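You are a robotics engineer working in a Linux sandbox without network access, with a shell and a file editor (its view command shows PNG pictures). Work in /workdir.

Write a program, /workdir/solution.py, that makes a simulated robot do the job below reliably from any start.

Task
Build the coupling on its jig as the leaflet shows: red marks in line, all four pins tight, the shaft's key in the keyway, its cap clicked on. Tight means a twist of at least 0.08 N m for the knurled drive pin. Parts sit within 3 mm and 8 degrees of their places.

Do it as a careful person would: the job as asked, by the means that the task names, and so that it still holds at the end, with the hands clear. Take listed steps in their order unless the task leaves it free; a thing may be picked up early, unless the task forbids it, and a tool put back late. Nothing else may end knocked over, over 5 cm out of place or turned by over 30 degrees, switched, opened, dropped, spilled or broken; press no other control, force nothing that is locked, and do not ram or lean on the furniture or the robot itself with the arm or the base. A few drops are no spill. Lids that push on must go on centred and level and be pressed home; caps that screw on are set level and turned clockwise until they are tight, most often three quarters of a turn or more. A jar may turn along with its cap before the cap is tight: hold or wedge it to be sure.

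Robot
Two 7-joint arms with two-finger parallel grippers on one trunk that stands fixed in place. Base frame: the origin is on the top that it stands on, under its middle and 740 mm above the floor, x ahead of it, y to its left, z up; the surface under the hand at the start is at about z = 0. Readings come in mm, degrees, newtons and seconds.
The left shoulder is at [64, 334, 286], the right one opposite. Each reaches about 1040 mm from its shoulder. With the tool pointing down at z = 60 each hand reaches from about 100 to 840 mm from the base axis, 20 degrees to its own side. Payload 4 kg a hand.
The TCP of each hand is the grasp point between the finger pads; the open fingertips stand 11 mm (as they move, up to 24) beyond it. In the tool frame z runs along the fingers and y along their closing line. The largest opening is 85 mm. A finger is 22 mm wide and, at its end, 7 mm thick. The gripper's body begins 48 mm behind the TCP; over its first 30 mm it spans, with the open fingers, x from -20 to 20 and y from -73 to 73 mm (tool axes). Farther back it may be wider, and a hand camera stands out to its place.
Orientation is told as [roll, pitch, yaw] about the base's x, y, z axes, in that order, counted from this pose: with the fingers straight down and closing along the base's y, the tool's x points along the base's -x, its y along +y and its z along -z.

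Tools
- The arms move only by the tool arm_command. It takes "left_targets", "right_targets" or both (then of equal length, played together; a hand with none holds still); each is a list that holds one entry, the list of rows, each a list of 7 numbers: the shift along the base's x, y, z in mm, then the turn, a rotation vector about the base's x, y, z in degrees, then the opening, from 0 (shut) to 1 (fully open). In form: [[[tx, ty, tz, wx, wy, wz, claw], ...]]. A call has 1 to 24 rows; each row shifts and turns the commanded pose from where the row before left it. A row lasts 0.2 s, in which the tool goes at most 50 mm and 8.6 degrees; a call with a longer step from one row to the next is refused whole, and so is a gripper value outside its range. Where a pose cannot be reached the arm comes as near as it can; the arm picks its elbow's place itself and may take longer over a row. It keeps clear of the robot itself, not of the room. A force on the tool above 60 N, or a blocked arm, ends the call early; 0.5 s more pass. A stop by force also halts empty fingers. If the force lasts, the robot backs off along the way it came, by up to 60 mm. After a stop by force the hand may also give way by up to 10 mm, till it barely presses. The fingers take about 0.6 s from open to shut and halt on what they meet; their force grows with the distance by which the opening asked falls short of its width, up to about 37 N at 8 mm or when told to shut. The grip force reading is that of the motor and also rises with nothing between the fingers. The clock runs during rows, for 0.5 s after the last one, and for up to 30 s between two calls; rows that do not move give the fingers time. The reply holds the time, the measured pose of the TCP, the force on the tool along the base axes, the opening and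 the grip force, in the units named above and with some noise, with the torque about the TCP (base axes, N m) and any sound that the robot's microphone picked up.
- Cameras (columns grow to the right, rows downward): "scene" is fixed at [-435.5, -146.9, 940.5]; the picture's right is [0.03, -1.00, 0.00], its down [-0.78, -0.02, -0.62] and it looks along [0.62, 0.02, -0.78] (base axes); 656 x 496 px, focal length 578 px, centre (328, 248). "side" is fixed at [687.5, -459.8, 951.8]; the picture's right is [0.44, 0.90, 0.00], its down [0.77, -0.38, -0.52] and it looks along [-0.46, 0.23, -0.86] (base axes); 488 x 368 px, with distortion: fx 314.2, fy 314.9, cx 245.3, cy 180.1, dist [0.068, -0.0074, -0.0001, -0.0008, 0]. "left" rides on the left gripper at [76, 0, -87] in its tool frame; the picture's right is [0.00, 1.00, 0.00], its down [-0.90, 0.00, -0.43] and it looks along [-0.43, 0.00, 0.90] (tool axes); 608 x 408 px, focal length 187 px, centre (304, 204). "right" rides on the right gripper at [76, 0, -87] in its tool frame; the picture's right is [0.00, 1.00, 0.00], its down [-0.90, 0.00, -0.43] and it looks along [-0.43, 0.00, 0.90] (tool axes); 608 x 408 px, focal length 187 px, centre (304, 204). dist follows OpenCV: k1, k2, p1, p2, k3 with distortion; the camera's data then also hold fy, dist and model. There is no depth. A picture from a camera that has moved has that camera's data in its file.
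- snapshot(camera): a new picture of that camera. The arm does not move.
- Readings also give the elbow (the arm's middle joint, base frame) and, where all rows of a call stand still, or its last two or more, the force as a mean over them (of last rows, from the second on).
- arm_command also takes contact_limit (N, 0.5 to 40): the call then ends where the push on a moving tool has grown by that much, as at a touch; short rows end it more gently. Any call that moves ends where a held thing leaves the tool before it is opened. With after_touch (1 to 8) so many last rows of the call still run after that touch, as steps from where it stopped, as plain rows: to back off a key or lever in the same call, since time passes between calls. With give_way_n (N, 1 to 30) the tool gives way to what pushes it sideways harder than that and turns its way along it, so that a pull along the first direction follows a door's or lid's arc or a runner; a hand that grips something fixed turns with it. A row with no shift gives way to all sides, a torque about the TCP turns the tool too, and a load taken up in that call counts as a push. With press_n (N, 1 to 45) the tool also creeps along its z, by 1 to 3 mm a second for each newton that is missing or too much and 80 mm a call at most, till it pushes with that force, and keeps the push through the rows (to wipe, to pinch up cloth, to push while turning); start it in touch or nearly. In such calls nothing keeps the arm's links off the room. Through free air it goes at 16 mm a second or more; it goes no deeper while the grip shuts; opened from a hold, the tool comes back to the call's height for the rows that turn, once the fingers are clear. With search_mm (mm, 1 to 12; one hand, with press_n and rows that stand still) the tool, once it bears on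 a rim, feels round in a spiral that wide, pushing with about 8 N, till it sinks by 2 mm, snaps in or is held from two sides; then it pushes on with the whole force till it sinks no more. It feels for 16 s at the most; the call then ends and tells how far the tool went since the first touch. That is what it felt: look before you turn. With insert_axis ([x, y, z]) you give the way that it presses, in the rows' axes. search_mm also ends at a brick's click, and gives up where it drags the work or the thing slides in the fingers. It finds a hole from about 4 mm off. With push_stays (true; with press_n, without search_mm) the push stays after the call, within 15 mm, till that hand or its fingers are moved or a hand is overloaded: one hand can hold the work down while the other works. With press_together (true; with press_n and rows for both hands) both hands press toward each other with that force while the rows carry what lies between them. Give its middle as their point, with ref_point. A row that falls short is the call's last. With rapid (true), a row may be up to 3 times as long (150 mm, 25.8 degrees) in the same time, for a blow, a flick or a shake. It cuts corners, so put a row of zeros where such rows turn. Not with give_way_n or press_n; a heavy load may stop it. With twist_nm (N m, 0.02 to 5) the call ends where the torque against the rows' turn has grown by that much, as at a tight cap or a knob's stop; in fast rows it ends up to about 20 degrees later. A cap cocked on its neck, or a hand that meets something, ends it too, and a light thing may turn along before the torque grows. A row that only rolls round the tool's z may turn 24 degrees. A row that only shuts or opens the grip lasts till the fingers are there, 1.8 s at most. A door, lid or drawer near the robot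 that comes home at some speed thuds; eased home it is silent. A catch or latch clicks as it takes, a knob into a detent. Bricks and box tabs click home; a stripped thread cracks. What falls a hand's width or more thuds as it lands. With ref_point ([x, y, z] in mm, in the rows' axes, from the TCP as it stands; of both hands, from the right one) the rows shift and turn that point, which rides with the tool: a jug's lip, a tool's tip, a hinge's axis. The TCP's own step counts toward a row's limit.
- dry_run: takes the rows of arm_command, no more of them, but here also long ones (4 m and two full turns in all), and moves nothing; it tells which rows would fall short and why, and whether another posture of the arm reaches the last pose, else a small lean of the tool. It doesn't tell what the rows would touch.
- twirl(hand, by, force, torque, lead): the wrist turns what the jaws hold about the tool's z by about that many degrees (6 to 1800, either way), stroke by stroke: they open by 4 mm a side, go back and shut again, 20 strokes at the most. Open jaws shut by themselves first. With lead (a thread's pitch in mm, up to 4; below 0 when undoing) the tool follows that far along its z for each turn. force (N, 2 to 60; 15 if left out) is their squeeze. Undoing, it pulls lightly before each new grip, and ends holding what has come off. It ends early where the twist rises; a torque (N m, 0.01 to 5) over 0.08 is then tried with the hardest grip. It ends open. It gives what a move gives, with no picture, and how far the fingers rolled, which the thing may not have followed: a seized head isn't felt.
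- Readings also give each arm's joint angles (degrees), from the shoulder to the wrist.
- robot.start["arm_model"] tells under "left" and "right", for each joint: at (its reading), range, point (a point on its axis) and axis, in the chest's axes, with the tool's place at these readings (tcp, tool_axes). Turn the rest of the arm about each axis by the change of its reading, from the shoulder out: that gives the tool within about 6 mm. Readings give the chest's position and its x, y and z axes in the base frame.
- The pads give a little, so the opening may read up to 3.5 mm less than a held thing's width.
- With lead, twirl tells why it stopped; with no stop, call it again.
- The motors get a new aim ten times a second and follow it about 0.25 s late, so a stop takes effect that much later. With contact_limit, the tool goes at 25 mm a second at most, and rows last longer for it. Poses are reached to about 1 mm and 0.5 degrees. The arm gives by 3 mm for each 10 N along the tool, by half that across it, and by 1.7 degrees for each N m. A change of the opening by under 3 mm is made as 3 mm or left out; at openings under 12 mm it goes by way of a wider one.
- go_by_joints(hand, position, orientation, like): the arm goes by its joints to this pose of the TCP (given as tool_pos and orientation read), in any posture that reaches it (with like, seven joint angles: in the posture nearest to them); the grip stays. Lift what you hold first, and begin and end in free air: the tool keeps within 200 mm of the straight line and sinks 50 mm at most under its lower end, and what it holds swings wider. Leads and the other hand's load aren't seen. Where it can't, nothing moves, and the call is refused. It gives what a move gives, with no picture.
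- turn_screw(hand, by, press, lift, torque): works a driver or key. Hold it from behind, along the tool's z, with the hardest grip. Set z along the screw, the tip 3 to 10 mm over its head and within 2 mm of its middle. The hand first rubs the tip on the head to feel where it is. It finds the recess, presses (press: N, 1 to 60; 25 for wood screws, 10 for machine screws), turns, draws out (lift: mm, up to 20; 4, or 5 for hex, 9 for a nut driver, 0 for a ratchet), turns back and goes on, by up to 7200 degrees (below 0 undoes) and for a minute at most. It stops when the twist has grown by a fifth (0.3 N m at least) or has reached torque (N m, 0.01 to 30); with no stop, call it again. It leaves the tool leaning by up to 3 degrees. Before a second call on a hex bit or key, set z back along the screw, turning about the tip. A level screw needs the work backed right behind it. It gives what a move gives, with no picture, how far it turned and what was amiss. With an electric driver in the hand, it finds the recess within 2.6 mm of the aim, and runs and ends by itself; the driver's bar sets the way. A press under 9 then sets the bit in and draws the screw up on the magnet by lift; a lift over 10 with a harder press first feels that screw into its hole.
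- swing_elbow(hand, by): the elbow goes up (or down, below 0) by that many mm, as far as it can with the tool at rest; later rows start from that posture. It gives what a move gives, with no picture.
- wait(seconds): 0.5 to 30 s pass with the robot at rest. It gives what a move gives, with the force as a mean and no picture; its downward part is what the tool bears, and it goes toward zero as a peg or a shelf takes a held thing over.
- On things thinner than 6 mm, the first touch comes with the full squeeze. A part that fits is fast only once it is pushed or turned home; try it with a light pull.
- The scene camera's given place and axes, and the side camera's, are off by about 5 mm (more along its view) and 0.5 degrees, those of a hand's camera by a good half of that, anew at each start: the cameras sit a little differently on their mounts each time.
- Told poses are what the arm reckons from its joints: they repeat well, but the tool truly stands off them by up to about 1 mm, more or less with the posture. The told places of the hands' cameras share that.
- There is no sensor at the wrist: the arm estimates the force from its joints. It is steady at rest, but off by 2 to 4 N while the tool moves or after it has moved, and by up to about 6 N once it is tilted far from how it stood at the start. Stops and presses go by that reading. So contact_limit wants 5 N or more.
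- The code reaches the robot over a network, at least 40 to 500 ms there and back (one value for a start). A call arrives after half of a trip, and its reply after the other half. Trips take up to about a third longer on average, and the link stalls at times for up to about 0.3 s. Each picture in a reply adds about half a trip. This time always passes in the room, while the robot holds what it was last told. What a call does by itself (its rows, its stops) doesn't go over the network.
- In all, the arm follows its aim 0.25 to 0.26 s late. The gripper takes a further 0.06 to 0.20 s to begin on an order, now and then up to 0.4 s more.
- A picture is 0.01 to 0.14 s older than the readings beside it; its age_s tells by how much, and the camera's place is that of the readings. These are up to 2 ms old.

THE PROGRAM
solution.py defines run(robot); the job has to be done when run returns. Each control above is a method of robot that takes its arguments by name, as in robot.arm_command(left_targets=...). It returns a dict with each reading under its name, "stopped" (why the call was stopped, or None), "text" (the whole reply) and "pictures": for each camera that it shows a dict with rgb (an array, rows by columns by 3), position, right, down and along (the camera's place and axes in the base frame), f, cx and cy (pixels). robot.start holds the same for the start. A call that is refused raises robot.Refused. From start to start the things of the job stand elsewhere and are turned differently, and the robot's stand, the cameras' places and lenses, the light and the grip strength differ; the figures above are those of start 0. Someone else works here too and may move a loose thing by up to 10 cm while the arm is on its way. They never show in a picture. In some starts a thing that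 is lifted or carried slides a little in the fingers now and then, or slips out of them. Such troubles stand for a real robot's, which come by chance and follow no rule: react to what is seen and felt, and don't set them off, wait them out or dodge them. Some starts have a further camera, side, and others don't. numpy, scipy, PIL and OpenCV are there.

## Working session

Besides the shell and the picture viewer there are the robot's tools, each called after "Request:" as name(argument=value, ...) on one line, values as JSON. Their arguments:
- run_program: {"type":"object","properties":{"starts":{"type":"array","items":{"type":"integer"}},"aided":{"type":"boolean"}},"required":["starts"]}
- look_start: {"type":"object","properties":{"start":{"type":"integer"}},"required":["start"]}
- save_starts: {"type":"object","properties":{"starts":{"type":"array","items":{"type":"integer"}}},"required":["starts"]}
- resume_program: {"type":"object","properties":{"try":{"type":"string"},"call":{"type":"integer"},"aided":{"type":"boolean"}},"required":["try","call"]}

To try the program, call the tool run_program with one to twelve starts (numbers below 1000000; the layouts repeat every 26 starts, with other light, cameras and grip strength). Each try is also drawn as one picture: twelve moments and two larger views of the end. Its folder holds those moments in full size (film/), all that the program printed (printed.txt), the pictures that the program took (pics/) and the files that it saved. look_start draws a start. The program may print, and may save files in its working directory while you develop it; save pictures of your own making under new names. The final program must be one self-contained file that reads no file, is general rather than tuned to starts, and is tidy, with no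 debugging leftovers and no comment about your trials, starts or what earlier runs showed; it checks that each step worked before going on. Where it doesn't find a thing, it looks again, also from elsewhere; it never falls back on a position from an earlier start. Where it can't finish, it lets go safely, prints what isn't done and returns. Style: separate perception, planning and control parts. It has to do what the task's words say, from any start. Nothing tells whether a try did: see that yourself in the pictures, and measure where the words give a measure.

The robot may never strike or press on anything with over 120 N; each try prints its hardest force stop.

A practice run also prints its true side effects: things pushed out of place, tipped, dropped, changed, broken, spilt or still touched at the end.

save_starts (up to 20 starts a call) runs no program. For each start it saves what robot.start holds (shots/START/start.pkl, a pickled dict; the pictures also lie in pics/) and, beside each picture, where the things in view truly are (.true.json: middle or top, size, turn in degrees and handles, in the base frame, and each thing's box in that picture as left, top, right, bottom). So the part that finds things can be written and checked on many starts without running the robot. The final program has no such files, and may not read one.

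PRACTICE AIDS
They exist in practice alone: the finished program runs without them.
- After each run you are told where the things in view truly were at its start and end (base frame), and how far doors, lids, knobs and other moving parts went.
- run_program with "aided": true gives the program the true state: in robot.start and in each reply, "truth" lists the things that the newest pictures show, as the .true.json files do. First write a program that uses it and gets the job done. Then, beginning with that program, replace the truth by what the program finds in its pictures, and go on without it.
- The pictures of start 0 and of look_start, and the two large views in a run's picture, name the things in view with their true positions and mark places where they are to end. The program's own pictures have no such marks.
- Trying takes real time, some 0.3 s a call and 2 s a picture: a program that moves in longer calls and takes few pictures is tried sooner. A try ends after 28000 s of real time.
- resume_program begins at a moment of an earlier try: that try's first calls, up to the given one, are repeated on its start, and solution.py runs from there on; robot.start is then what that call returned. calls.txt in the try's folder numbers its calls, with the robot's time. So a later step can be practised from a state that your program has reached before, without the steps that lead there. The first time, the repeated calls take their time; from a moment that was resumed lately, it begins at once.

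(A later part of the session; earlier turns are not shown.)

```bash
cd /workdir && cat src/35_*.py src/36_*.py
```

```text
def outline(kind, eye):
    """Points and tangents, in the thing's frame, of the rims and silhouettes that an eye sees of it."""
    points, tangents = [], []
    for radius, z, x, y in [(r - kind.bevel, z, 0, 0) for r, *ends in kind.profile for z in ends] + list(kind.mouths):
        count = int(np.clip(3 * radius, 20, 110))
        points.append(circle(radius, z, count, (x, y)))
        tangents.append(np.cross(UP, circle(1.0, 0.0, count)))
    distance = np.hypot(*eye[:2])
    for radius, z0, z1 in kind.profile:
        if distance > radius + 1.0:
            feet = radius * direction(azimuth_of(eye) + np.degrees(np.arccos(radius / distance)) * np.array([-1, 1]))
            points.append((feet[:, None] + np.arange(z0 + 1.0, z1, 1.5)[:, None] * UP).reshape(-1, 3))
            tangents.append(np.broadcast_to(UP, points[-1].shape))
    points, tangents = np.vstack(points), np.vstack(tangents)
    rays = sight_lines(points, eye)
    seen = np.ones(len(points), bool)
    for radius, z0, z1 in kind.profile:
        seen &= ~((np.hypot(rays[..., 0], rays[..., 1]) < radius - kind.bevel - 0.1) & (rays[..., 2] > z0) & (rays[..., 2] < z1 - 0.05)).any(-1)
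    return points[seen], tangents[seen]


def sight_lines(points, eye):
    return points[:, None] + np.geomspace(0.4, 110.0, 30)[:, None] * unit(eye - points)[:, None]


class Edges:
    """The edges that a thing should show in one view, and where the picture has them."""

    def __init__(self, view, kind, pose, solids):
        self.view = view
        eye = view.pose[:3, 3]
        points, tangents = outline(kind, apply(np.linalg.inv(pose), [eye])[0])
        places = apply(pose, points)
        seen = sample(view.visible, view.project(places)[None])[0] > 0.9
        for solid in solids:
            seen &= (solid.gap(sight_lines(places, eye)[:, 16:]) > 0).all(-1)
        self.points = points[seen]
        along = view.project(apply(pose, self.points + 0.1 * tangents[seen])) - self.pixels(pose)
        self.normals = unit(along)[:, ::-1] * [1, -1]
        self.found, self.weights = self.pixels(pose), np.zeros(len(self.points))

    def pixels(self, pose, camera=None):
        return self.view.project(apply(pose, self.points), camera)

    def _contrast(self, pixels):
        ahead, behind = (cv2.remap(self.view.rgb, *np.moveaxis(np.float32(pixels + half * self.normals), -1, 0),
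                                   cv2.INTER_CUBIC) for half in (0.5, -0.5))
        return np.linalg.norm(ahead - behind, axis=-1)

    def strength(self, poses):
        """For each pose, how much contrast the picture has across the edges."""
        return np.tanh(self._contrast(self.pixels(poses)) / 30.0).sum(-1)

    def measure(self, pose, reach):
        """Finds the strongest edge within so many pixels of each point."""
        offsets = np.arange(-reach, reach + 0.01, 0.125)
        pixels = self.pixels(pose) + offsets[:, None, None] * self.normals
        contrast = self._contrast(pixels)
        best = contrast.argmax(0)
        self.found = pixels[best, np.arange(len(best))]
        self.weights = np.clip(contrast.max(0) / 30.0, 0.0, 1.0) * (best > 0) * (best < len(offsets) - 1)

    def misses(self, pose, camera=None):
        return ((self.pixels(pose, camera) - self.found) * self.normals).sum(-1) * self.weights


def slid(pose, moves, frame):
    """The pose shifted and turned by each move (x, y, yaw) in the xy plane of a frame."""
    moves = np.asarray(moves, float)
    return frame @ upright(moves * [1, 1, 0], moves[..., 2]) @ np.linalg.inv(frame) @ pose


def fit_edges(views, kind, pose, solids, spread=4.0, turn=0.0, frame=None, stiffness=0.01):
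    """Slides a thing, on the level unless a frame is given, until its edges lie on those in the pictures.

    Gives the share of them that do, and the pose."""
    def edges_at(pose):
        return [e for e in (Edges(view, kind, pose, solids) for view in views) if len(e.points) > 10]

    frame = upright(Part(kind, pose).middle) if frame is None else frame
    edges = edges_at(pose)
    if not edges:
        return 0.0, pose
    shifts = np.linspace(-spread, spread, 2 * int(spread) + 1)
    poses = slid(pose, grid(shifts, shifts, np.linspace(-turn, turn, 2 * int(turn / 2.5) + 1)), frame)
    pose = poses[np.argmax(sum(e.strength(poses) for e in edges))]
    stiffness = np.array([stiffness, stiffness, stiffness if turn else 100.0])
    for reach in (2.0, 1.5, 1.25):
        edges = edges_at(pose) or edges
        for e in edges:
            e.measure(pose, reach)
        move = least_squares(lambda m: np.concatenate([e.misses(slid(pose, m, frame)) for e in edges] + [stiffness * m]),
                             np.zeros(3), loss="cauchy", f_scale=0.4).x
        pose = slid(pose, move, frame)
    return np.concatenate([(np.abs(e.misses(pose)) < 0.5) & (e.weights > 0.3) for e in edges]).mean(), pose


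CAMERA_DOUBT = np.array([0.02, 0.02, 0.02, 0.4, 0.4, 0.4])  # pixels of misfit for each mm and degree


def camera_offset(numbers):
    return make_pose(numbers[:3], Rotation.from_rotvec(numbers[3:6], degrees=True).as_matrix())


def calibrate_camera(views, jig):
    """How a hand camera sits off its told place, from views of the jig. Gives that, the jig and the misfit."""
    pivot = upright(jig[:3, 3])
    poses = [fit_edges([view], JIG, jig, [], 18.0, 3.0)[1] for view in views]
    numbers = np.zeros(9)
    for reach in (1.5, 2.0, 1.5):
        edges = [Edges(view, JIG, pose, []) for view, pose in zip(views, poses)]
        edges = [(e, pose) for e, pose in zip(edges, poses) if len(e.points) > 10]
        for e, pose in edges:
            e.measure(pose, reach)

        def misses(n):
            return np.concatenate([e.misses(slid(jig, n[6:], pivot), e.view.told @ camera_offset(n)) for e, _ in edges]
                                  + [np.tile(n[:6] * CAMERA_DOUBT, 100)])

        for scale in (3.0, 0.4):
            numbers = least_squares(misses, numbers, loss="cauchy", f_scale=scale).x
        poses = [slid(jig, numbers[6:], pivot)] * len(views)
        for view in views:
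            view.pose = view.told @ camera_offset(numbers)
    matched = (np.abs(misses(numbers)[:-600]) < 0.6) & (np.concatenate([e.weights for e, _ in edges]) > 0.3)
    return camera_offset(numbers), poses[0], matched.mean()


def part_pattern(kind):
    """What a loose part looks like from above, about its middle; x points to its mark or along a pin to its head."""
    top = kind.length
    if kind is PIN:
        return [(grid([10, 15, 20, 26], [-4.5, 0, 4.5], [10]), "dark", 1.0),
                (grid([-26, -21, -16, -11], [0], [12]), "pale", 1.0),
                (np.vstack([grid([10, 18, 26], [-15, 15], [5]), grid([37], [-4, 4], [5])]), "bench", 1.0),
                (np.vstack([grid([-24, -16, -8], [-11, 11], [9]), [(-38, 0, 9)]]), "not pale", 1.0)]
    around = (circle(kind.radius + 9, 4, 16), "bench", 0.5)
    if kind is FLANGE:
        return [(np.vstack([circle(55, 12, 20), circle(31, 12, 10)]), "pale", 1.0), (circle(68, 6, 20), "bench", 1.0),
                (grid([36, 42, 48, 54], [0], [12]), "red", 0.3)]
    colour, radii = {BUSH: ("orange", [8.5]), SPACER: ("orange", [14, 18]), CAP: ("red", [4, 9])}.get(kind, ("pale", [2, 7]))
    return [(np.vstack([circle(r, top, 12) for r in radii]), colour, 1.5),
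            (circle(kind.radius + 5, top, 16), "not " + colour, 1.5), around]


def resting_pose(kind, middle, yaw, jig):
    """The pose of a loose part; a pin lies on its side, maybe with one end up on the jig's plate."""
    if kind is not PIN:
        return upright((*middle[:2], 0.0), yaw)
    along = np.arange(0.0, PIN.length + 1, 2.0)
    radii = np.array([max(r for r, z0, z1 in PIN.profile if z0 <= z <= z1) for z in along])
    below = apply(np.linalg.inv(jig), middle + (along - PIN.length / 2)[:, None] * direction(yaw))
    ground = JIG_PLATE[4] * (np.abs(below[:, :2]) < np.array(JIG_PLATE[2:4]) / 2 - 1.0).all(-1)
    rises = np.arange(-20.0, 21.0)[:, None]
    height = ground + radii * np.cos(np.radians(rises)) - (along - 40.0) * np.sin(np.radians(rises))
    best = np.argmin(height.max(-1))
    pose = lying_pose((*middle[:2], height[best].max()), yaw, rises[best, 0])
    return shifted(pose, (PIN.length / 2 - 40.0) * UP * pose[2, 2] - PIN.length / 2 * pose[:3, 2])


def find_parts(views, station, centre, half_size, step, kinds=KINDS, least=0.3):
    """The loose parts that the views show in a part of the bench, as (score, part), the surest first."""
    top = TopView(views, centre, half_size, step)
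    local = apply(np.linalg.inv(station.jig), top.cells.reshape(-1, 3)).reshape(top.cells.shape)
    free = (np.hypot(local[..., 0], local[..., 1]) > FLANGE_RADIUS) & (local[..., 0] > STOCK_DEPTH - 80 - station.wall)
    for x, y, length, width, _ in RACKS:
        free &= (np.abs(local[..., 0] - x) > length / 2) | (np.abs(local[..., 1] - y) > width / 2)
    found = []
    for kind in kinds:
        score, yaw = top.match(part_pattern(kind), np.arange(0, 360, 7.5) if kind in (PIN, FLANGE) else [0.0])
        score *= free
        for _ in range(kind.count + 3):
            value, place, turn = top.peak(score, yaw)
            if value > least:
                found.append((value, Part(kind, resting_pose(kind, place, turn, station.jig))))
            score[np.linalg.norm(top.cells - place, axis=-1) < 1.5 * kind.radius + 4] = 0
    kept = []
    for value, part in sorted(found, key=lambda pair: -pair[0]):
        if not any(overlap(part, other) for _, other in kept):
            kept.append((value, part))
    return kept


def overlap(part, other):
    a, b = (np.array([p.point(z)[:2] for z in np.linspace(6, p.kind.length - 6, 6)]) for p in (part, other))
    return np.linalg.norm(a[:, None] - b, axis=-1).min() < 0.7 * (part.kind.radius + other.kind.radius)


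def best_views(views, point, count):
    """The views that show a point largest."""
    def size(view):
        pixels = view.project(point + circle(8.0, 0.0, 6))
        toward = point - view.pose[:3, 3]
        return (sample(view.visible, pixels[None]).min() > 0.9) * view.lens[0, 0] * -toward[2] / (toward @ toward)

    return [view for view in sorted(views, key=size, reverse=True)[:count] if size(view) > 0]


def refine_part(views, part, jig, solids, spread=4.0):
    """Sets a loose part's pose by its edges; gives the share of them that the views bear out."""
    turn = 5.0 if part.kind in (PIN, FLANGE) else 0.0
    share, part.pose = fit_edges(views, part.kind, part.pose, solids, spread, turn)
    if part.kind is PIN:
        pose = resting_pose(PIN, part.middle, azimuth_of(part.pose[:3, 2]), jig)
        share, part.pose = fit_edges(views, PIN, pose, solids, 2.0, 2.5)
    return share


def find_key(views, shaft, solids):
    """Which way the shaft's black key points. Gives how plainly it shows, and the shaft's pose turned to it."""
    heights = np.arange(5.0, 24.0, 3.0)
    key = np.vstack([grid([12.2], [-1.5, 0.0, 1.5], heights), grid([10.8], [-1.8, 1.8], heights)])
    beside = np.vstack([10.3 * direction(a) + z * UP for a in (-42.0, -32.0, 32.0, 42.0) for z in heights])
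    turns = np.arange(0.0, 360.0, 1.0)
    poses = shaft @ upright((0, 0, 0), turns)
    total, weight = np.zeros(len(turns)), np.zeros(len(turns))
    for view in views:
        eye = view.pose[:3, 3]
        toward = apply(np.linalg.inv(poses), [eye])[:, 0]
        facing = ramp(unit(toward[:, :2])[:, 0], -0.1, 0.7) * np.hypot(*unit(toward[0])[:2])
        inside, outside = (sample(view.colours["shade"], view.project(apply(poses, p))).mean(-1) for p in (key, beside))
        middle = apply(poses, [(12.0, 0.0, 14.0)])
        facing *= sample(view.visible, view.project(middle))[:, 0]
        facing *= least_gap(solids, sight_lines(middle[:, 0], eye)[:, 16:], np.zeros(14)) > 0
        total, weight = total + facing * (inside - outside), weight + facing
    score = total / (weight + 0.15)
    best = np.argmax(score)
    near = np.arange(best - 20, best + 21)
    crest = np.maximum(score[near % 360] - 0.6 * score[best], 0.0) + 1e-9
    return score[best], shaft @ upright((0, 0, 0), np.average(near, weights=crest))


def list_parts(views, station, wanted):
    """The likeliest loose parts on the whole bench, as many of each kind as are wanted."""
    rated = []
    for score, part in find_parts(views, station, station.jig[:3, 3], 680, 2.0, [k for k in KINDS if wanted[k]], 0.25):
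        share = refine_part(best_views(views, part.middle, 3), part, station.jig, [])
        if share > 0.25 and score * share > 0.1:
            rated.append((score * share, part))
    rated.sort(key=lambda pair: -pair[0])
    return [part for kind in KINDS for part in [p for _, p in rated if p.kind is kind][:wanted[kind]]]
```

```bash
cd /workdir && cat src/40_*.py src/50_*.py
```

```text
# ======================================================================================
# Planning: the robot's shape and kinematics, obstacles, paths and grasps
# ======================================================================================

FINGER_HALF_WIDTH = 11.0
FULL_OPENING = 85.0


def fingertip_reach(opening):
    """How far the fingertips stand beyond the TCP; the fingers ride on parallel links."""
    return np.sqrt(56.8 ** 2 - (opening / 2 - 5.5) ** 2) - 32.2


def hand_spheres(opening):
    """Spheres (x, y, z, radius) in the tool frame that cover the hand and the wrist."""
    tip, jaw = fingertip_reach(opening), opening / 2
    spheres = [(0, 0, -112, 40), (0, 0, -150, 41), (0, 0, -190, 39), (0, 0, -230, 39), (0, 0, -270, 44),
               (84, 0, -103, 24), (55, 0, -118, 12), (-45, 0, -92, 20), (-45, 0, -117, 20)]
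    for s in (-1, 1):
        spheres += [(x, s * (jaw + y), tip - 1, 1) for x in (-10, -3.5, 3.5, 10) for y in (1, 6)]
        spheres += [(x, s * (jaw + 3.5), tip - back, 3.8) for x in (-7.5, 0, 7.5) for back in (5, 12, 19)]
        spheres += [(x, s * (jaw + 5.5), tip - back, 5.5) for x in (-5.5, 5.5) for back in (27, 35)]
        spheres += [(0, s * (jaw + 16), tip - 52, 15), (0, s * (jaw / 2 + 36), tip / 2 - 62, 17),
                    (0, s * 55, -75, 19), (0, s * 18, -70, 22), (62, s * 24, -152, 26)]
    return np.array(spheres, float)


class Block:
    """A convex obstacle, given by its faces as (outward normal, offset) in the frame of a pose."""

    def __init__(self, pose, faces, margin):
        faces = np.array(faces, float)
        self.normals = faces[:, :3] @ pose[:3, :3].T
        self.offsets = faces[:, 3] + self.normals @ pose[:3, 3] + margin

    @classmethod
    def box(cls, pose, length, width, height, margin):
        return cls(pose, [(1, 0, 0, length / 2), (-1, 0, 0, length / 2), (0, 1, 0, width / 2),
                          (0, -1, 0, width / 2), (0, 0, 1, height)], margin)

    def gap(self, points):
        return (points @ self.normals.T - self.offsets).max(-1)


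class Post:
    """An upright cylinder."""

    def __init__(self, centre, radius, top, margin):
        self.centre, self.radius, self.top = np.array(centre[:2], float), radius + margin, top + margin

    def gap(self, points):
        side = np.hypot(points[..., 0] - self.centre[0], points[..., 1] - self.centre[1]) - self.radius
        above = points[..., 2] - self.top
        return np.where((side > 0) & (above > 0), np.hypot(side, above), np.maximum(side, above))


def segment_gap(points, a, b):
    along = b - a
    t = ((points - a) * along).sum(-1) / np.maximum((along * along).sum(-1), 1e-9)
    return np.linalg.norm(points - a - np.clip(t, 0, 1)[..., None] * along, axis=-1)


class Rod:
    """A cylinder with round ends."""

    def __init__(self, a, b, radius, margin):
        self.a, self.b, self.radius = np.array(a, float), np.array(b, float), radius + margin

    def gap(self, points):
        return segment_gap(points, self.a, self.b) - self.radius


def each_gap(solids, centres, radii, cap):
    """For each solid its smallest gap, up to the cap, to each set of spheres (... x n x 3)."""
    gaps = np.full((len(solids), *centres.shape[:-2]), float(cap))
    middle = centres.mean(-2)
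    extent = (np.linalg.norm(centres - middle[..., None, :], axis=-1) + radii).max(-1)
    for gap, solid in zip(gaps, solids):
        near = solid.gap(middle) - extent < cap
        if near.any():
            gap[near] = np.minimum(cap, (solid.gap(centres[near]) - radii).min(-1))
    return gaps


def least_gap(solids, centres, radii, cap=40.0):
    return each_gap(solids, centres, radii, cap).min(0, initial=cap)


FLOOR = Block(np.eye(4), [(0, 0, 1, 0)], 0.5)
HEADROOM = Block(np.eye(4), [(0, 0, 1, SHAFT.length)], 4.0)  # no loose part stands higher
SELF_MARGIN = 15.0
MAST = [Post((0, 0), 52, 50, 8.0),
        Block.box(upright((-12, 0, 0)), 190, 68, 114, SELF_MARGIN),
        Rod((0, 0, 110), (-150, 0, 680), 24, SELF_MARGIN),
        Rod((-150, 0, 700), (-150, 0, 900), 100, SELF_MARGIN)]


class ArmModel:
    """Kinematics and rough shape of one arm; all methods take many postures at once."""

    JOINT_AXES = (2, 1, 2, 1, 2, 1, 2)
    # Links as (joints before it, both ends as (sideways, up) in the stretched arm, radius).
    LINKS = ((0, (0, 0), (0, 200), 47), (1, (-22, 286), (32, 286), 50), (2, (32, 300), (12, 470), 46),
             (3, (12, 470), (32, 690), 46), (3, (-22, 706), (32, 706), 50), (4, (-20, 720), (0, 880), 42),
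             (5, (0, 880), (-15, 1010), 37), (5, (-20, 1021), (20, 1021), 40))

    def __init__(self, start, side):
        model = start["arm_model"][side]
        chest = make_pose(start["chest position"], np.array(start["chest axes"], float).T)
        carry, self.points, self.signs = chest, [], []
        for axis, point, at, index in zip(model["axis"], model["point"], model["at"], self.JOINT_AXES):
            self.points.append(apply(carry, [point])[0])
            self.signs.append(np.sign((carry[:3, :3] @ axis)[index]))
            back = Rotation.from_rotvec(-at * unit(axis), degrees=True).as_matrix()
            carry = carry @ make_pose(point - back @ point, back)
        self.points, self.signs = np.array(self.points), np.array(self.signs)
        self.tool = carry @ make_pose(model["tcp"], np.array(model["tool_axes"], float).T)
        self.tool[:3, :3] = np.round(self.tool[:3, :3])
        self.low, self.high = np.array(model["range"], float).T
        self.base = np.array([*self.points[0, :2], 0.0])
        self.shoulder = self.base + UP * self.points[1, 2]
        self.upper, self.fore, self.hand = np.diff([*self.points[[1, 3, 5], 2], self.tool[2, 3]])
        outward = np.sign(self.points[2, 1] - self.points[0, 1])
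        self.link_ends = np.array([[self.base + (0, outward * y, z) for y, z in ends] for _, *ends, _ in self.LINKS])
        self.link_radii = np.array([link[3] for link in self.LINKS], float)

    def frames(self, joints):
        """How each link, from the base out, is moved from its place in the stretched arm."""
        frames = [np.broadcast_to(np.eye(4), joints.shape[:-1] + (4, 4))]
        for k, index in enumerate(self.JOINT_AXES):
            turn = spin(index, self.signs[k] * joints[..., k])
            frames.append(frames[-1] @ make_pose(self.points[k] - turn @ self.points[k], turn))
        return frames

    def forward(self, joints):
        return self.frames(joints)[-1] @ self.tool

    def links(self, frames):
        return np.stack([apply(frames[link[0]], ends) for link, ends in zip(self.LINKS, self.link_ends)], -3)

    def joint_room(self, joints):
        return np.minimum(joints - self.low, self.high - joints).min(-1)

    def inverse(self, poses, swivel, shoulder_flip, wrist_flip):
        """Joint angles for tool poses with the elbow swung by swivel, and whether they reach them."""
        aim = poses[..., :3, 3] - self.hand * poses[..., :3, 2]
        for _ in range(4):
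            joints = self._inverse_without_offsets(aim, poses[..., :3, :3], swivel, shoulder_flip, wrist_flip)
            miss = poses[..., :3, 3] - self.forward(joints)[..., :3, 3]
            aim = aim + miss
        return joints, np.linalg.norm(miss, axis=-1) < 1.5

    def _inverse_without_offsets(self, wrist, axes, swivel, shoulder_flip, wrist_flip):
        span = np.linalg.norm(wrist - self.shoulder, axis=-1, keepdims=True)
        out = (wrist - self.shoulder) / span
        span = np.clip(span, self.upper - self.fore + 1, self.upper + self.fore - 1)
        along = (self.upper ** 2 - self.fore ** 2 + span ** 2) / (2 * span)
        high = unit(UP - out * out[..., 2:])
        swivel = np.radians(swivel)[..., None]
        upper = along * out + np.sqrt(self.upper ** 2 - along ** 2) * (
            np.cos(swivel) * high + np.sin(swivel) * np.cross(out, high))
        fore = unit(span * out - upper)
        a1 = azimuth_of(upper) + 180.0 * shoulder_flip
        a2 = np.degrees(np.arccos(np.clip(upper[..., 2] / self.upper, -1, 1))) * (1 - 2 * shoulder_flip)
        frame = spin(2, a1) @ spin(1, a2)
        local = np.einsum("...ji,...j->...i", frame, fore)
        a3, a4 = azimuth_of(local), np.degrees(np.arccos(np.clip(local[..., 2], -1, 1)))
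        rest = np.swapaxes(frame @ spin(2, a3) @ spin(1, a4), -1, -2) @ axes @ self.tool[:3, :3].T
        a5 = azimuth_of(rest[..., 2]) + 180.0 * wrist_flip
        a6 = np.degrees(np.arccos(np.clip(rest[..., 2, 2], -1, 1))) * (1 - 2 * wrist_flip)
        a7 = np.degrees(np.arctan2(rest[..., 2, 1], -rest[..., 2, 0])) + 180.0 * wrist_flip
        return wrap(np.stack([a1, a2, a3, a4, a5, a6, a7], -1) * self.signs)

    def follow(self, joints, poses):
        """The postures that the arm passes as its tool goes to the poses with least joint motion."""
        for _ in range(5):
            frames = self.frames(joints)
            tool = frames[-1] @ self.tool
            axes = np.stack([s * f[..., :3, i] for f, i, s in zip(frames, self.JOINT_AXES, self.signs)], -2)
            pivots = np.stack([apply(f, [p])[..., 0, :] for f, p in zip(frames, self.points)], -2)
            jacobian = np.concatenate([np.cross(axes, tool[..., None, :3, 3] - pivots) / 300.0, axes], -1)
            turn = 0.5 * np.cross(tool[..., :3, :3], poses[..., :3, :3], axis=-2).sum(-1)
            miss = np.concatenate([(poses[..., :3, 3] - tool[..., :3, 3]) / 300.0, turn], -1)
            normal = np.swapaxes(jacobian, -1, -2) @ jacobian + 1e-4 * np.eye(6)
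            joints = joints + np.degrees(jacobian @ np.linalg.solve(normal, miss[..., None]))[..., 0]
        return joints, np.linalg.norm(miss, axis=-1) < 0.003


def part_solids(part, margin=2.0):
    if part.lying:
        return [Rod(part.point(z0 + min(r, (z1 - z0) / 2) / 2), part.point(z1 - min(r, (z1 - z0) / 2) / 2), r, margin)
                for r, z0, z1 in part.kind.profile]
    return [Post(part.middle, r, max(part.point(z0)[2], part.point(z1)[2]), margin) for r, z0, z1 in part.kind.profile]


def part_spheres(kind, in_hand):
    """Spheres in the tool frame that cover a held part."""
    spheres = []
    for radius, z0, z1 in kind.profile:
        if radius > z1 - z0:
            spheres += [(*p, 9.0) for r in (radius - 7, radius / 2) for p in circle(r, (z0 + z1) / 2, int(r / 2.5) + 3)]
        else:
            spheres += [(0, 0, z, radius + 1) for z in np.linspace(z0 + radius / 2, z1 - radius / 2, 4)]
    spheres = np.array(spheres, float)
    return np.column_stack([apply(in_hand, spheres[:, :3]), spheres[:, 3]])


@dataclass
class Reach:
    """One way for an arm to do something: the tool poses in turn, and the posture at the first."""
    side: str
    poses: np.ndarray
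    joints: np.ndarray
    cost: float
    index: int


class Planner:
    """Finds postures and paths that keep clear of the room, the parts and the robot itself."""

    POSTURES = grid([0, -20, 20, -42, 42, -65, 65], [0, 1], [0, 1])
    FOLDS = ((-28, 100), (-20, 90), (-10, 80), (8, 72))  # shoulder and elbow angles that keep the hand high and near
    ROOMY = 20.0  # a gap beyond this is as good as any

    def __init__(self, start, station):
        self.station = station
        self.models = {side: ArmModel(start, side) for side in SIDES}
        self.joints = {side: np.array(start[f"{side}_joint angles"], float) for side in SIDES}
        self.camera_place = {side: apply(np.linalg.inv(self.models[side].forward(self.joints[side])),
                                         [start["pictures"][side]["position"]])[0] for side in SIDES}
        self.rest = {}
        self.random = np.random.default_rng(0)

    # ---- obstacles

    def furniture(self):
        station = self.station
        _, depth, height = LEAFLET
        slope = unit([height, 0, depth])
        return [Block(station.leaflet, [(*slope, slope[0] * depth / 2), (-1, 0, 0, depth / 2), (0, 0, 1, height),
                                        (0, 1, 0, LEAFLET[0] / 2), (0, -1, 0, LEAFLET[0] / 2)], 12.0),
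                Block(station.jig, [(1, 0, 0, -station.wall)], 40.0),
                Block(station.jig, [(1, 0, 0, STOCK_DEPTH - station.wall), (0, 0, 1, STOCK_HEIGHT)], 10.0)]

    def bench_solids(self, without=()):
        jig = self.station.jig
        solids = [Post(jig[:3, 3], FLANGE_RADIUS, JIG_TOP, 1.0)]
        solids += [Block.box(jig @ upright((x, y, 0)), *size, 1.5) for x, y, *size in (JIG_PLATE, *RACKS)]
        solids += [s for part in self.station.parts if part not in without for s in part_solids(part)]
        return solids if self.station.surveyed else solids + [HEADROOM]

    def arm_solids(self, side, joints):
        model = self.models[side]
        frames = model.frames(joints)
        rods = [Rod(a, b, r, SELF_MARGIN) for (a, b), r in zip(model.links(frames), model.link_radii)]
        wrist, palm, left, right = apply(frames[-1] @ model.tool, [(0, 0, -300), (25, 0, -130), (0, 45, -20), (0, -45, -20)])
        return rods + [Rod(wrist, palm, 55, SELF_MARGIN), Rod(palm, left, 60, SELF_MARGIN), Rod(palm, right, 60, SELF_MARGIN),
                       Rod(palm, palm, 90, SELF_MARGIN)]

    def large_solids(self, side, other_at_rest=True):
        other = other_side(side)
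        joints = self.rest[other] if other_at_rest and other in self.rest else self.joints[other]
        return self.furniture() + MAST + self.arm_solids(other, joints)

    def robot_spheres(self, hands):
        """Spheres that cover the whole robot as it stands, to tell what it hides in a picture."""
        pole = MAST[2]
        spheres = [(*p, 24) for p in np.linspace(pole.a, pole.b, 30)] + [(0, 0, 12, 52), (0, 0, 60, 45)]
        spheres += [(*p, 16) for p in grid(np.linspace(-92, 68, 9), [-19, 0, 19], [103])]
        for side, model in self.models.items():
            frames, hand = model.frames(self.joints[side]), hands[side]
            spheres += [(*p, r) for ends, r in zip(model.links(frames), model.link_radii) for p in np.linspace(*ends, 8)]
            spheres += list(np.column_stack([apply(frames[-1] @ model.tool, hand[:, :3]), hand[:, 3]]))
        return np.array(spheres)

    # ---- gaps

    def hand_gap(self, poses, spheres, solids):
        centres = apply(poses, spheres[:, :3])
        return least_gap(solids, centres, spheres[:, 3])

    def limb_gap(self, side, joints, spheres, large):
        """The gap of the arm's links to large things, and of its hand to its own links."""
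        model = self.models[side]
        frames = model.frames(joints)
        ends = model.links(frames)
        shares = np.linspace(0, 1, 4)[:, None]
        centres = ends[..., 2:, None, 0, :] * (1 - shares) + ends[..., 2:, None, 1, :] * shares
        radii = np.repeat(model.link_radii[2:], len(shares))
        centres = centres.reshape(joints.shape[:-1] + (len(radii), 3))
        gap = np.minimum(least_gap(large, centres, radii), (centres[..., 2] - radii).min(-1) - 80.0)
        hand = apply(frames[-1] @ model.tool, spheres[:, :3])
        for k in range(4):
            own = segment_gap(hand, ends[..., k, None, 0, :], ends[..., k, None, 1, :]) - spheres[:, 3]
            gap = np.minimum(gap, own.min(-1) - model.link_radii[k] - SELF_MARGIN)
        return gap

    # ---- postures

    def reach(self, side, poses, spheres, solids, costs=0.0, limit=40):
        """Ways to pass the tool poses of each row (n x k x 4 x 4) in one posture, the best first.

        spheres holds the hand's spheres for each of the k poses."""
        model, large = self.models[side], self.large_solids(side)
        wrists = poses[..., :3, 3] - model.hand * poses[..., :3, 2]
        span = np.linalg.norm(wrists - model.shoulder, axis=-1)
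        rows = np.flatnonzero(((span > 245) & (span < model.upper + model.fore - 4)).all(-1))
        costs = np.broadcast_to(costs, len(poses))
        gaps = np.full((len(solids + large) + 1, len(rows)), self.ROOMY)
        for k in reversed(range(poses.shape[1])):
            centres = apply(poses[rows, k], spheres[k][:, :3])
            gaps = np.minimum(gaps, each_gap([FLOOR, *solids, *large], centres, spheres[k][:, 3], self.ROOMY))
            rows, gaps = rows[gaps.min(0) >= 0], gaps[:, gaps.min(0) >= 0]
        costs = costs[rows] + ((1 - gaps[1:] / self.ROOMY) ** 4 + ramp(gaps[1:], 3.0, 0.0)).sum(0)
        order = np.argsort(costs, kind="stable")
        found = []
        for first in range(0, len(order), 60):
            batch = order[first:first + 60]
            joints, cost = self._postures(side, poses[rows[batch]], spheres[-1], large)
            found += [Reach(side, poses[rows[b]], q, c + costs[b], rows[b])
                      for b, q, c in zip(batch, joints, cost) if np.isfinite(c)]
            if len(found) >= limit:
                break
        return sorted(found, key=lambda way: way.cost)

    def _postures(self, side, poses, spheres, large):
        model, count = self.models[side], len(self.POSTURES)
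        options = np.tile(self.POSTURES, (len(poses), 1))
        row = np.repeat(np.arange(len(poses)), count)
        first, ok = model.inverse(poses[row, 0], *options.T)
        cost = (options[:, 0] / 45) ** 2 + 0.5 * options[:, 1] + 0.3 * options[:, 2]
        cost += np.abs(first - self.joints[side]).max(-1) / 250
        alive = np.flatnonzero(ok)
        joints = first[alive]
        for k in range(poses.shape[1]):
            if k:
                joints, ok = model.follow(joints, poses[row[alive], k])
                alive, joints = alive[ok], joints[ok]
            room = np.minimum(model.joint_room(joints) + 4.0 * (joints[:, 3] > 130), np.abs(joints[:, 5]) - 6.0)
            room = np.minimum(room, np.minimum(joints[:, 3] - 6.0, model.joint_room(joints) * 3))
            alive, joints, room = alive[room > 6], joints[room > 6], room[room > 6]
            gap = self.limb_gap(side, joints, spheres, large)
            cost[alive] += (np.maximum(0, 1 - room / 25) ** 2 * 2 + np.maximum(0, 1 - gap / 40) ** 2 * 2) / poses.shape[1]
            alive, joints = alive[gap >= 0], joints[gap >= 0]
        total = np.full(len(row), np.inf)
        total[alive] = cost[alive]
        best = total.reshape(-1, count).argmin(-1) + count * np.arange(len(poses))
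        return first[best], total[best]

    def viewpoint(self, side, target, aim, spheres, heading=None, lean=0.0):
        """The best pose from which the target lies at the aim, a point of the tool frame; or None."""
        options = grid(np.arange(0, 360, 15), np.arange(-45, 61, 15))
        poses = tool_pose((0, 0, 0), *options.T)
        poses[:, :3, 3] = target - apply(poses, [aim])[:, 0]
        costs = ((options[:, 1] - lean) / 20) ** 2
        if heading is not None:
            costs += (wrap(options[:, 0] - heading) / 30) ** 2
        eyes = apply(poses, [self.camera_place[side]])
        lines = eyes + np.linspace(0, 0.95, 12)[:, None] * (target - eyes)
        blockers = [self.furniture()[0], *MAST, *(Post(m.base, 47, 330, 10.0) for m in self.models.values())]
        costs += 6.0 * (least_gap(blockers, lines, np.zeros(12)) < -5)
        ways = self.reach(side, poses[:, None], [spheres], self.bench_solids() + [HEADROOM], costs, limit=12)
        return ways[0] if ways else None

    def choose_rest(self):
        """For each arm a high, folded posture that it can swing to and that points away from the work."""
        spheres, large = hand_spheres(FULL_OPENING), self.furniture() + MAST
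        for side, model in self.models.items():
            swings = np.arange(-160, 161, 5.0)
            joints = np.array([[[swing, lean, 0, bend, 0, 100, 0] for swing in swings]
                               for lean, bend in self.FOLDS]) * model.signs
            tool = model.forward(joints)
            gap = np.minimum(self.limb_gap(side, joints, spheres, large), self.hand_gap(tool, spheres, large))
            blocked = np.cumsum(gap < self.ROOMY, axis=1)
            now = np.argmin(np.abs(joints[0, :, 0] - self.joints[side][0]))
            free = (blocked == blocked[:, now, None]) & (gap >= self.ROOMY)
            elbow = model.links(model.frames(joints))[..., 4, 0, :]
            intrusion = sum(np.exp(-np.linalg.norm((point - busy)[..., :2], axis=-1) / 200)
                            for point in (tool[..., :3, 3], elbow)
                            for busy in (self.station.jig[:3, 3], self.models[other_side(side)].base))
            score = 10 * free + gap / 400 - intrusion - np.abs(swings - swings[now]) / 1500
            self.rest[side] = joints[np.unravel_index(np.argmax(score), score.shape)]

    # ---- paths

    def path(self, side, goal, spheres, solids, clearance):
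        """Postures that lead from the present one to the goal in straight joint moves, or None."""
        model, start = self.models[side], self.joints[side]
        large = self.large_solids(side, other_at_rest=False)
        everything = solids + large + [FLOOR]

        def gaps(joints):
            tool = model.forward(joints)
            gap = np.minimum(self.hand_gap(tool, spheres, everything), self.limb_gap(side, joints, spheres, large))
            return np.where(tool[..., 2, 2] < -0.05, gap, -1.0), tool[..., :3, 3]

        end_gaps, end_places = gaps(np.array([start, goal]))

        def clear(a, b):
            a, b = np.broadcast_arrays(a, b)
            ok = np.ones(len(a), bool)
            steps = int(np.abs((b - a) * [1, 1, 1, 1, 0.6, 0.6, 0.3]).max(initial=0) / 1.5) + 2
            for shares in (np.linspace(0, 1, 7), np.linspace(0, 1, 21), np.linspace(0, 1, steps)):
                gap, place = gaps(a[ok, None] + shares[:, None] * (b - a)[ok, None])
                away = np.linalg.norm(place[..., None, :] - end_places, axis=-1)
                wanted = np.minimum(clearance, (np.minimum(end_gaps, 10.0) - 3.0 + 0.12 * away).min(-1))
                ok[ok] = (gap >= wanted).all(-1)
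            return ok

        if clear(start[None], goal)[0]:
            return self._in_short_legs(model, [start, goal])
        for spread in (12.0, 25.0, 45.0):
            shares = self.random.choice([0.0, 0.25, 0.5, 0.75, 1.0], (120, 1))
            vias = start + shares * (goal - start) + self.random.normal(0, spread, (120, 7)) * [1, 0.7, 0.7, 0.7, 0.5, 0.7, 0.5]
            vias = np.vstack([vias, self._withdrawn(model, start), self._withdrawn(model, goal)])
            vias = vias[(model.joint_room(vias) > 6) & (np.abs(vias[:, 5]) > 12) & (vias[:, 3] > 15)]
            outward, inward = vias[clear(start[None], vias)], vias[clear(vias, goal[None])]
            pairs = np.array([(a, b) for a in outward for b in inward]).reshape(-1, 2, 7)
            legs = np.concatenate([np.broadcast_to(start, (len(pairs), 1, 7)), pairs, np.broadcast_to(goal, (len(pairs), 1, 7))], 1)
            places = model.forward(legs)[..., :3, 3]
            length = (np.abs(np.diff(legs, axis=1)).max(-1) + 0.2 * np.linalg.norm(np.diff(places, axis=1), axis=-1)).sum(-1)
            order = np.argsort(length)[:600]
            for first in range(0, len(order), 40):
                batch = order[first:first + 40]
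                ok = clear(pairs[batch, 0], pairs[batch, 1])
                if ok.any():
                    return self._in_short_legs(model, legs[batch[ok][0]])
        return None

    def _withdrawn(self, model, joints):
        """Postures near this one with the tool raised or the arm folded."""
        postures = [[joints[0], lean, 0, bend, 0, np.copysign(100, joints[5]), joints[6]] for lean, bend in self.FOLDS]
        pose = model.forward(joints)
        for height in range(50, 301, 50):
            joints, ok = model.follow(joints, shifted(pose, height * UP))
            postures += [joints] if ok else []
        return np.array(postures)

    @classmethod
    def _in_short_legs(cls, model, postures):
        """Splits legs until each keeps near its chord, as go_by_joints demands."""
        legs = []
        for a, b in zip(postures, postures[1:]):
            places = model.forward(np.linspace(a, b, 13))[:, :3, 3]
            sink = places[[0, -1], 2].min() - places[:, 2].min()
            if sink > 25 or segment_gap(places, places[0], places[-1]).max() > 110:
                legs += cls._in_short_legs(model, [a, (a + b) / 2, b])
            elif np.abs(b - a).max() > 0.2:
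                legs.append(b)
        return legs
```

```bash
cd /workdir && cat src/55_*.py src/60_*.py
```

```text
@dataclass
class Grip:
    """One way of holding a part, with the tool poses that hold it so."""
    poses: np.ndarray
    width: float
    cost: float
    firm: bool = True  # good enough to fit the part with


@dataclass
class Transfer:
    part: Part
    seat: Seat
    pick: Reach  # the look, two poses on the way in, the grasp open and shut, two poses on the way up
    place: Reach  # the hover, half way down, the release, two poses on the way out
    width: float
    opening: float
    cost: float


LOOK_DISTANCE = 60.0
HOVER_HEIGHT = 42.0
LIFT_HEIGHT = 70.0
RELEASE_PLAY = 9.0


def pad_poses(point, depth, width, headings, lean):
    """Tool poses with level jaws that reach so deep below a point, the pads bearing there as broadly as they can."""
    sine, cosine = abs(np.sin(np.radians(lean))), np.cos(np.radians(lean))
    aside = max(0.0, FINGER_HALF_WIDTH - depth / max(2 * sine, 1e-6))
    back = (depth - (FINGER_HALF_WIDTH - aside) * sine) / cosine
    poses = tool_pose((0, 0, 0), np.asarray(headings, float), lean)
    poses[:, :3, 3] = point - apply(poses, [(-np.sign(lean) * aside, 0.0, fingertip_reach(width) - back)])[:, 0]
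    return poses


def standing_grips(part):
    kind = part.kind
    depth = min((kind.length - kind.grip_from) / 2, 12.0)
    point = part.middle + (kind.grip_from + depth - kind.length / 2) * UP
    headings = azimuth_of(part.pose[:3, 0]) + np.arange(0.0, 360.0, 7.5)
    return [Grip(pad_poses(point, depth, 2 * kind.grip_radius, headings, lean), 2 * kind.grip_radius, abs(lean) / 8)
            for lean in (0, 12, -12, 25, -24, 38, 50, 62)]


def lying_grips(part):
    """Across the part near its top end; then, only to bring it into the open, elsewhere along it or by its ends."""
    kind, axis = part.kind, part.pose[:3, 2]
    level = lying_pose(part.point(0.0), azimuth_of(axis), np.degrees(np.arcsin(axis[2]))) @ np.linalg.inv(lying_pose((0, 0, 0), 0.0))
    depth, top = min(kind.radius - 2.0, 8.0), max(kind.length - 11.0, kind.length / 2)
    stances = [(0.0, 180, 45), (0.2, 180, 35), (0.5, 180, 55), (0.6, 180, 22), (0.8, 0, -18), (1.0, 0, 0), (1.6, 180, 0),
               (2.0, 0, 22), (2.0, 180, -18), (2.5, 0, 45), (3.0, 0, 60)]
    places = [(0.0, top, depth), (1.0, top + 5.0, depth - 2.0), (2.0, top + 11.0, depth - 2.0)]
    if kind.length > 40.0:
        places += [(2.5, 18.0, 3.0), (3.0, 8.0, 3.0), (3.5, 0.0, 3.0)]
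    grips = []
    for place_cost, along, reach in places:
        width = 2 * max(r for r, z0, _ in kind.profile if z0 <= along + FINGER_HALF_WIDTH - 4.0)
        grips += [Grip(level @ pad_poses((along, 0, 0), reach, width, [heading], lean), width, place_cost + cost, place_cost < 1.5)
                  for cost, heading, lean in stances]
    for aside, lean in grid([0, -4, 4, -7, 7], [0, 15, -15, 30, 45]):
        poses = pad_poses((kind.length / 2, aside, 0), 3.0 + abs(lean) / 15, kind.length, [90, -90], lean)
        if abs(aside) < 5.0 or lean == 0:
            grips += [Grip(level @ pose[None], kind.length, 2.0 + abs(aside) / 5 + abs(lean) / 20, False) for pose in poses]
    return sorted(grips, key=lambda grip: grip.cost)


def seated_poses(seat, kind):
    """All poses that count as that seat: any turn about the vertical, unless a key or mark fixes it."""
    turns = np.zeros(1) if kind.keyed and not seat.on_bench else np.arange(0.0, 360.0, 15.0)
    pose = shifted(seat.pose, seat.short * UP)
    return slid(pose, grid([0], [0], turns), upright(Part(kind, pose).middle))


class TransferPlanner:
    """Chooses the arm, the grip and the postures that take a part to a seat."""

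    PLAYS = ((20.0, 0.0), (12.0, 0.5), (7.0, 1.5), (4.5, 3.0))  # how much wider than the part the jaws open, and its cost

    def __init__(self, planner):
        self.planner, self.station = planner, planner.station
        self.failed_grasps = []

    def picks(self, side, part, grip, opening):
        poses = np.stack([*(backed_off(grip.poses, d) for d in (LOOK_DISTANCE, 30.0, 12.0, 0.0)), grip.poses,
                          shifted(grip.poses, 25.0 * UP), shifted(grip.poses, LIFT_HEIGHT * UP)], 1)
        spheres = [hand_spheres(opening)] * 4 + [hand_spheres(grip.width)] * 3
        key_aside = np.abs(wrap(azimuth_of(grip.poses[:, :3, 0]) - azimuth_of(part.pose[:3, 0])))
        costs = 2.0 * ramp(key_aside, 15.0, 60.0) * (part.kind is SHAFT)
        for failed in self.failed_grasps:
            alike = np.abs((grip.poses[:, :3, :3] * failed[:3, :3]).sum(1)).min(-1) > 0.9
            costs += 4.0 * alike * (np.linalg.norm(grip.poses[:, :3, 3] - failed[:3, 3], axis=-1) < 8.0)
        return self.planner.reach(side, poses, spheres, self.planner.bench_solids([part]), costs, limit=60)

    def places(self, side, part, seat, tools, hold, width):
        hover = seat.entry - seat.short + (LIFT_HEIGHT if seat.on_bench else HOVER_HEIGHT)
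        poses = np.stack([shifted(tools, hover * UP), shifted(tools, hover / 2 * UP), tools,
                          backed_off(tools, 20.0), backed_off(tools, 50.0)], 1)
        loaded = np.vstack([hand_spheres(width), part_spheres(part.kind, hold)])
        spheres = [loaded, hand_spheres(width)] + [hand_spheres(width + RELEASE_PLAY)] * 3
        return self.planner.reach(side, poses, spheres, self.planner.bench_solids([part]), limit=60)

    def options(self, part, seat):
        """The transfers in one grip, as a stream in the order of the grips' costs."""
        targets = seated_poses(seat, part.kind)
        trials = [(grip.cost + cost, grip, play) for grip in (lying_grips if part.lying else standing_grips)(part)
                  for play, cost in self.PLAYS if grip.firm or seat.on_bench]
        for cost, grip, play in sorted(trials, key=lambda trial: trial[0]):
            holds = np.linalg.inv(grip.poses) @ part.pose
            tilt = np.degrees(np.arccos(np.clip(-(targets[0] @ np.linalg.inv(holds[0]))[2, 2], -1, 1)))
            if seat.on_bench or tilt < (85.0 if part.lying else 13.0):
                opening = min(grip.width + play, FULL_OPENING)
                yield cost, [Transfer(part, seat, pick, place, grip.width, opening, cost + pick.cost + place.cost)
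                             for side in SIDES for pick, place in self._paired(side, part, seat, grip, opening, holds, targets)]

    def _paired(self, side, part, seat, grip, opening, holds, targets):
        picks = self.picks(side, part, grip, opening)
        if not picks:
            return []
        if len(targets) > 1:
            hold = holds[picks[0].index]
            places = self.places(side, part, seat, targets @ np.linalg.inv(hold), hold, grip.width)
            return [(picks[0], place) for place in places[:1]]
        tools = targets[0] @ np.linalg.inv(holds[[pick.index for pick in picks]])
        return [(picks[place.index], place) for place in self.places(side, part, seat, tools, holds[0], grip.width)]

    def direct(self, part, seat):
        """The best transfer in one grip, or None."""
        best = None
        for cost, transfers in self.options(part, seat):
            best = min(filter(None, [best, *transfers]), key=lambda transfer: transfer.cost, default=None)
            if best and best.cost < cost + 1.8:
                break
        return best

    def free_spots(self, part):
        """Clear places on the bench, those that suit both arms first."""
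        planner, jig = self.planner, self.station.jig
        spots = apply(jig, grid(np.arange(-200, 201, 20), np.arange(-400, 401, 20), [0]))
        solids = planner.bench_solids([part]) + planner.furniture() + MAST
        room = least_gap(solids, spots[:, None] + 5 * UP, np.zeros(1), 200.0) - max(part.kind.radius, 25.0)
        spans = np.array([np.linalg.norm(spots - model.base, axis=1) for model in planner.models.values()])
        costs = (((spans - 470) / 200) ** 4).sum(0) + 3 * np.maximum(0, 1 - room / 60) ** 2
        chosen = []
        for k in np.argsort(costs):
            if room[k] > 15 and spans[:, k].min() > 150 and all(np.linalg.norm(spots[k] - s) > 70 for s in chosen):
                chosen.append(spots[k])
        return chosen[:10]

    def staged(self, part, seat):
        """A transfer to a spot on the bench from which the part can go to its seat, or None."""
        pose = part.pose
        for spot in self.free_spots(part):
            first = self.direct(part, Seat(resting_pose(part.kind, spot, 0.0, self.station.jig), on_bench=True))
            if first is None:
                continue
            part.pose = first.place.poses[2] @ np.linalg.inv(first.pick.poses[4]) @ pose
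            second = self.direct(part, seat)
            part.pose = pose
            if second:
                return first
        return None

    def choose(self, kind, seat):
        """How the next part of a kind gets to the seat, or at least nearer to it; None if there is no way."""
        parts = self.station.loose(kind)
        transfers = list(filter(None, (self.direct(part, seat) for part in parts)))
        if transfers:
            return min(transfers, key=lambda transfer: transfer.cost)
        return next(filter(None, (self.staged(part, seat) for part in parts)), None)


# ======================================================================================
# Control
# ======================================================================================

class Trouble(Exception):
    """A step did not go as planned."""


class Missing(Trouble):
    """Some part is not where it was last seen."""


class Arms:
    """Moves the arms, keeps their last readings and takes pictures."""

    def __init__(self, robot, planner):
        self.robot, self.planner = robot, planner
        self.reading = robot.start
        self.opening = {side: FULL_OPENING for side in SIDES}
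        self.load = {side: np.zeros((0, 4)) for side in SIDES}
        self.resting = set()
        self.camera_fix = {side: np.eye(4) for side in SIDES}

    def call(self, control, **arguments):
        self.reading = getattr(self.robot, control)(**arguments)
        for side in SIDES:
            self.planner.joints[side] = np.array(self.reading[f"{side}_joint angles"], float)
        return self.reading

    def pose(self, side):
        axes = Rotation.from_euler("xyz", self.reading[f"{side}_orientation"], degrees=True).as_matrix()
        return make_pose(self.reading[f"{side}_tool_pos"], axes @ TOOL_DOWN)

    def width(self, side):
        return self.reading[f"{side}_grip_width"]

    def spheres(self, side):
        return np.vstack([hand_spheres(self.width(side)), self.load[side]])

    def view_of(self, camera, picture):
        view = View(camera, picture, self.planner.robot_spheres({side: self.spheres(side) for side in SIDES}))
        view.pose = view.told @ self.camera_fix.get(camera, np.eye(4))
        if self.planner.station.leaflet is not None:
            view.hide_hull(self.planner.station.leaflet_corners(6.0))
        return view

    def look(self, camera):
        return self.view_of(camera, self.robot.snapshot(camera=camera)["pictures"][camera])

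    def rows(self, side, steps, **options):
        """Plays steps of (shift, turn); tells why they were stopped, if they were."""
        claw = self.opening[side] / FULL_OPENING
        rows = [[*map(float, step), claw] for step in steps]
        for first in range(0, len(rows), 24):
            if self.call("arm_command", **{f"{side}_targets": [rows[first:first + 24]]}, **options)["stopped"]:
                break
        return self.reading["stopped"]

    def move(self, side, target, speed=100.0, **options):
        """A straight move that starts and ends gently."""
        pose = self.pose(side)
        step = np.concatenate([target[:3, 3] - pose[:3, 3], turn_between(pose, target)])
        count = int(max(np.linalg.norm(step[:3]) / (0.2 * speed), np.linalg.norm(step[3:]) / 5.0)) + 2
        shares = np.linspace(0, 1, count + 1)
        shares = np.diff(shares - 0.5 * np.sin(2 * np.pi * shares) / (2 * np.pi))
        return self.rows(side, [*(shares[:, None] * step), np.zeros(6)], **options)

    def settle(self, side, target):
        """Takes out what is left between the tool and a pose that it has just gone to."""
        pose = self.pose(side)
        shift, turn = target[:3, 3] - pose[:3, 3], turn_between(pose, target)
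        if np.linalg.norm(shift) > 0.6 or np.linalg.norm(turn) > 0.5:
            self.move(side, target, 25.0)

    def feel_toward(self, side, target, speed=25.0, limit=7.0):
        """Goes toward a pose until something is touched; tells how far short of it the tool is."""
        self.move(side, target, speed, contact_limit=limit)
        return np.linalg.norm(target[:3, 3] - self.pose(side)[:3, 3])

    def set_opening(self, side, opening):
        self.opening[side] = float(np.clip(opening, 0.0, FULL_OPENING))
        self.rows(side, np.zeros((2, 6)))

    def travel(self, side, goal):
        """Takes the arm through free air to a posture, the other arm having made room."""
        self.rest(other_side(side))
        self.resting.discard(side)
        self._travel_alone(side, goal)

    def rest(self, side):
        if side not in self.resting:
            self._travel_alone(side, self.planner.rest[side])
            self.resting.add(side)

    def _travel_alone(self, side, goal):
        for clearance in (20.0, 10.0, 35.0, 4.0):
            path = self.planner.path(side, goal, self.spheres(side), self.planner.bench_solids(), clearance)
            if path is not None and all(self._swing(side, joints) for joints in path):
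                return
        raise Trouble(f"no clear way for the {side} arm")

    def _swing(self, side, joints, halvings=3):
        """One straight joint move, taken in halves where the robot refuses it whole."""
        pose = self.planner.models[side].forward(joints)
        angles = Rotation.from_matrix(pose[:3, :3] @ TOOL_DOWN).as_euler("xyz", degrees=True)
        try:
            self.call("go_by_joints", hand=side, position=pose[:3, 3].tolist(), orientation=angles.tolist(),
                      like=joints.tolist())
        except self.robot.Refused:
            middle = (self.planner.joints[side] + joints) / 2
            return halvings > 0 and all(self._swing(side, goal, halvings - 1) for goal in (middle, joints))
        if self.reading["stopped"]:
            raise Trouble(f"the {side} arm was stopped on its way: {self.reading['stopped']}")
        return True
```

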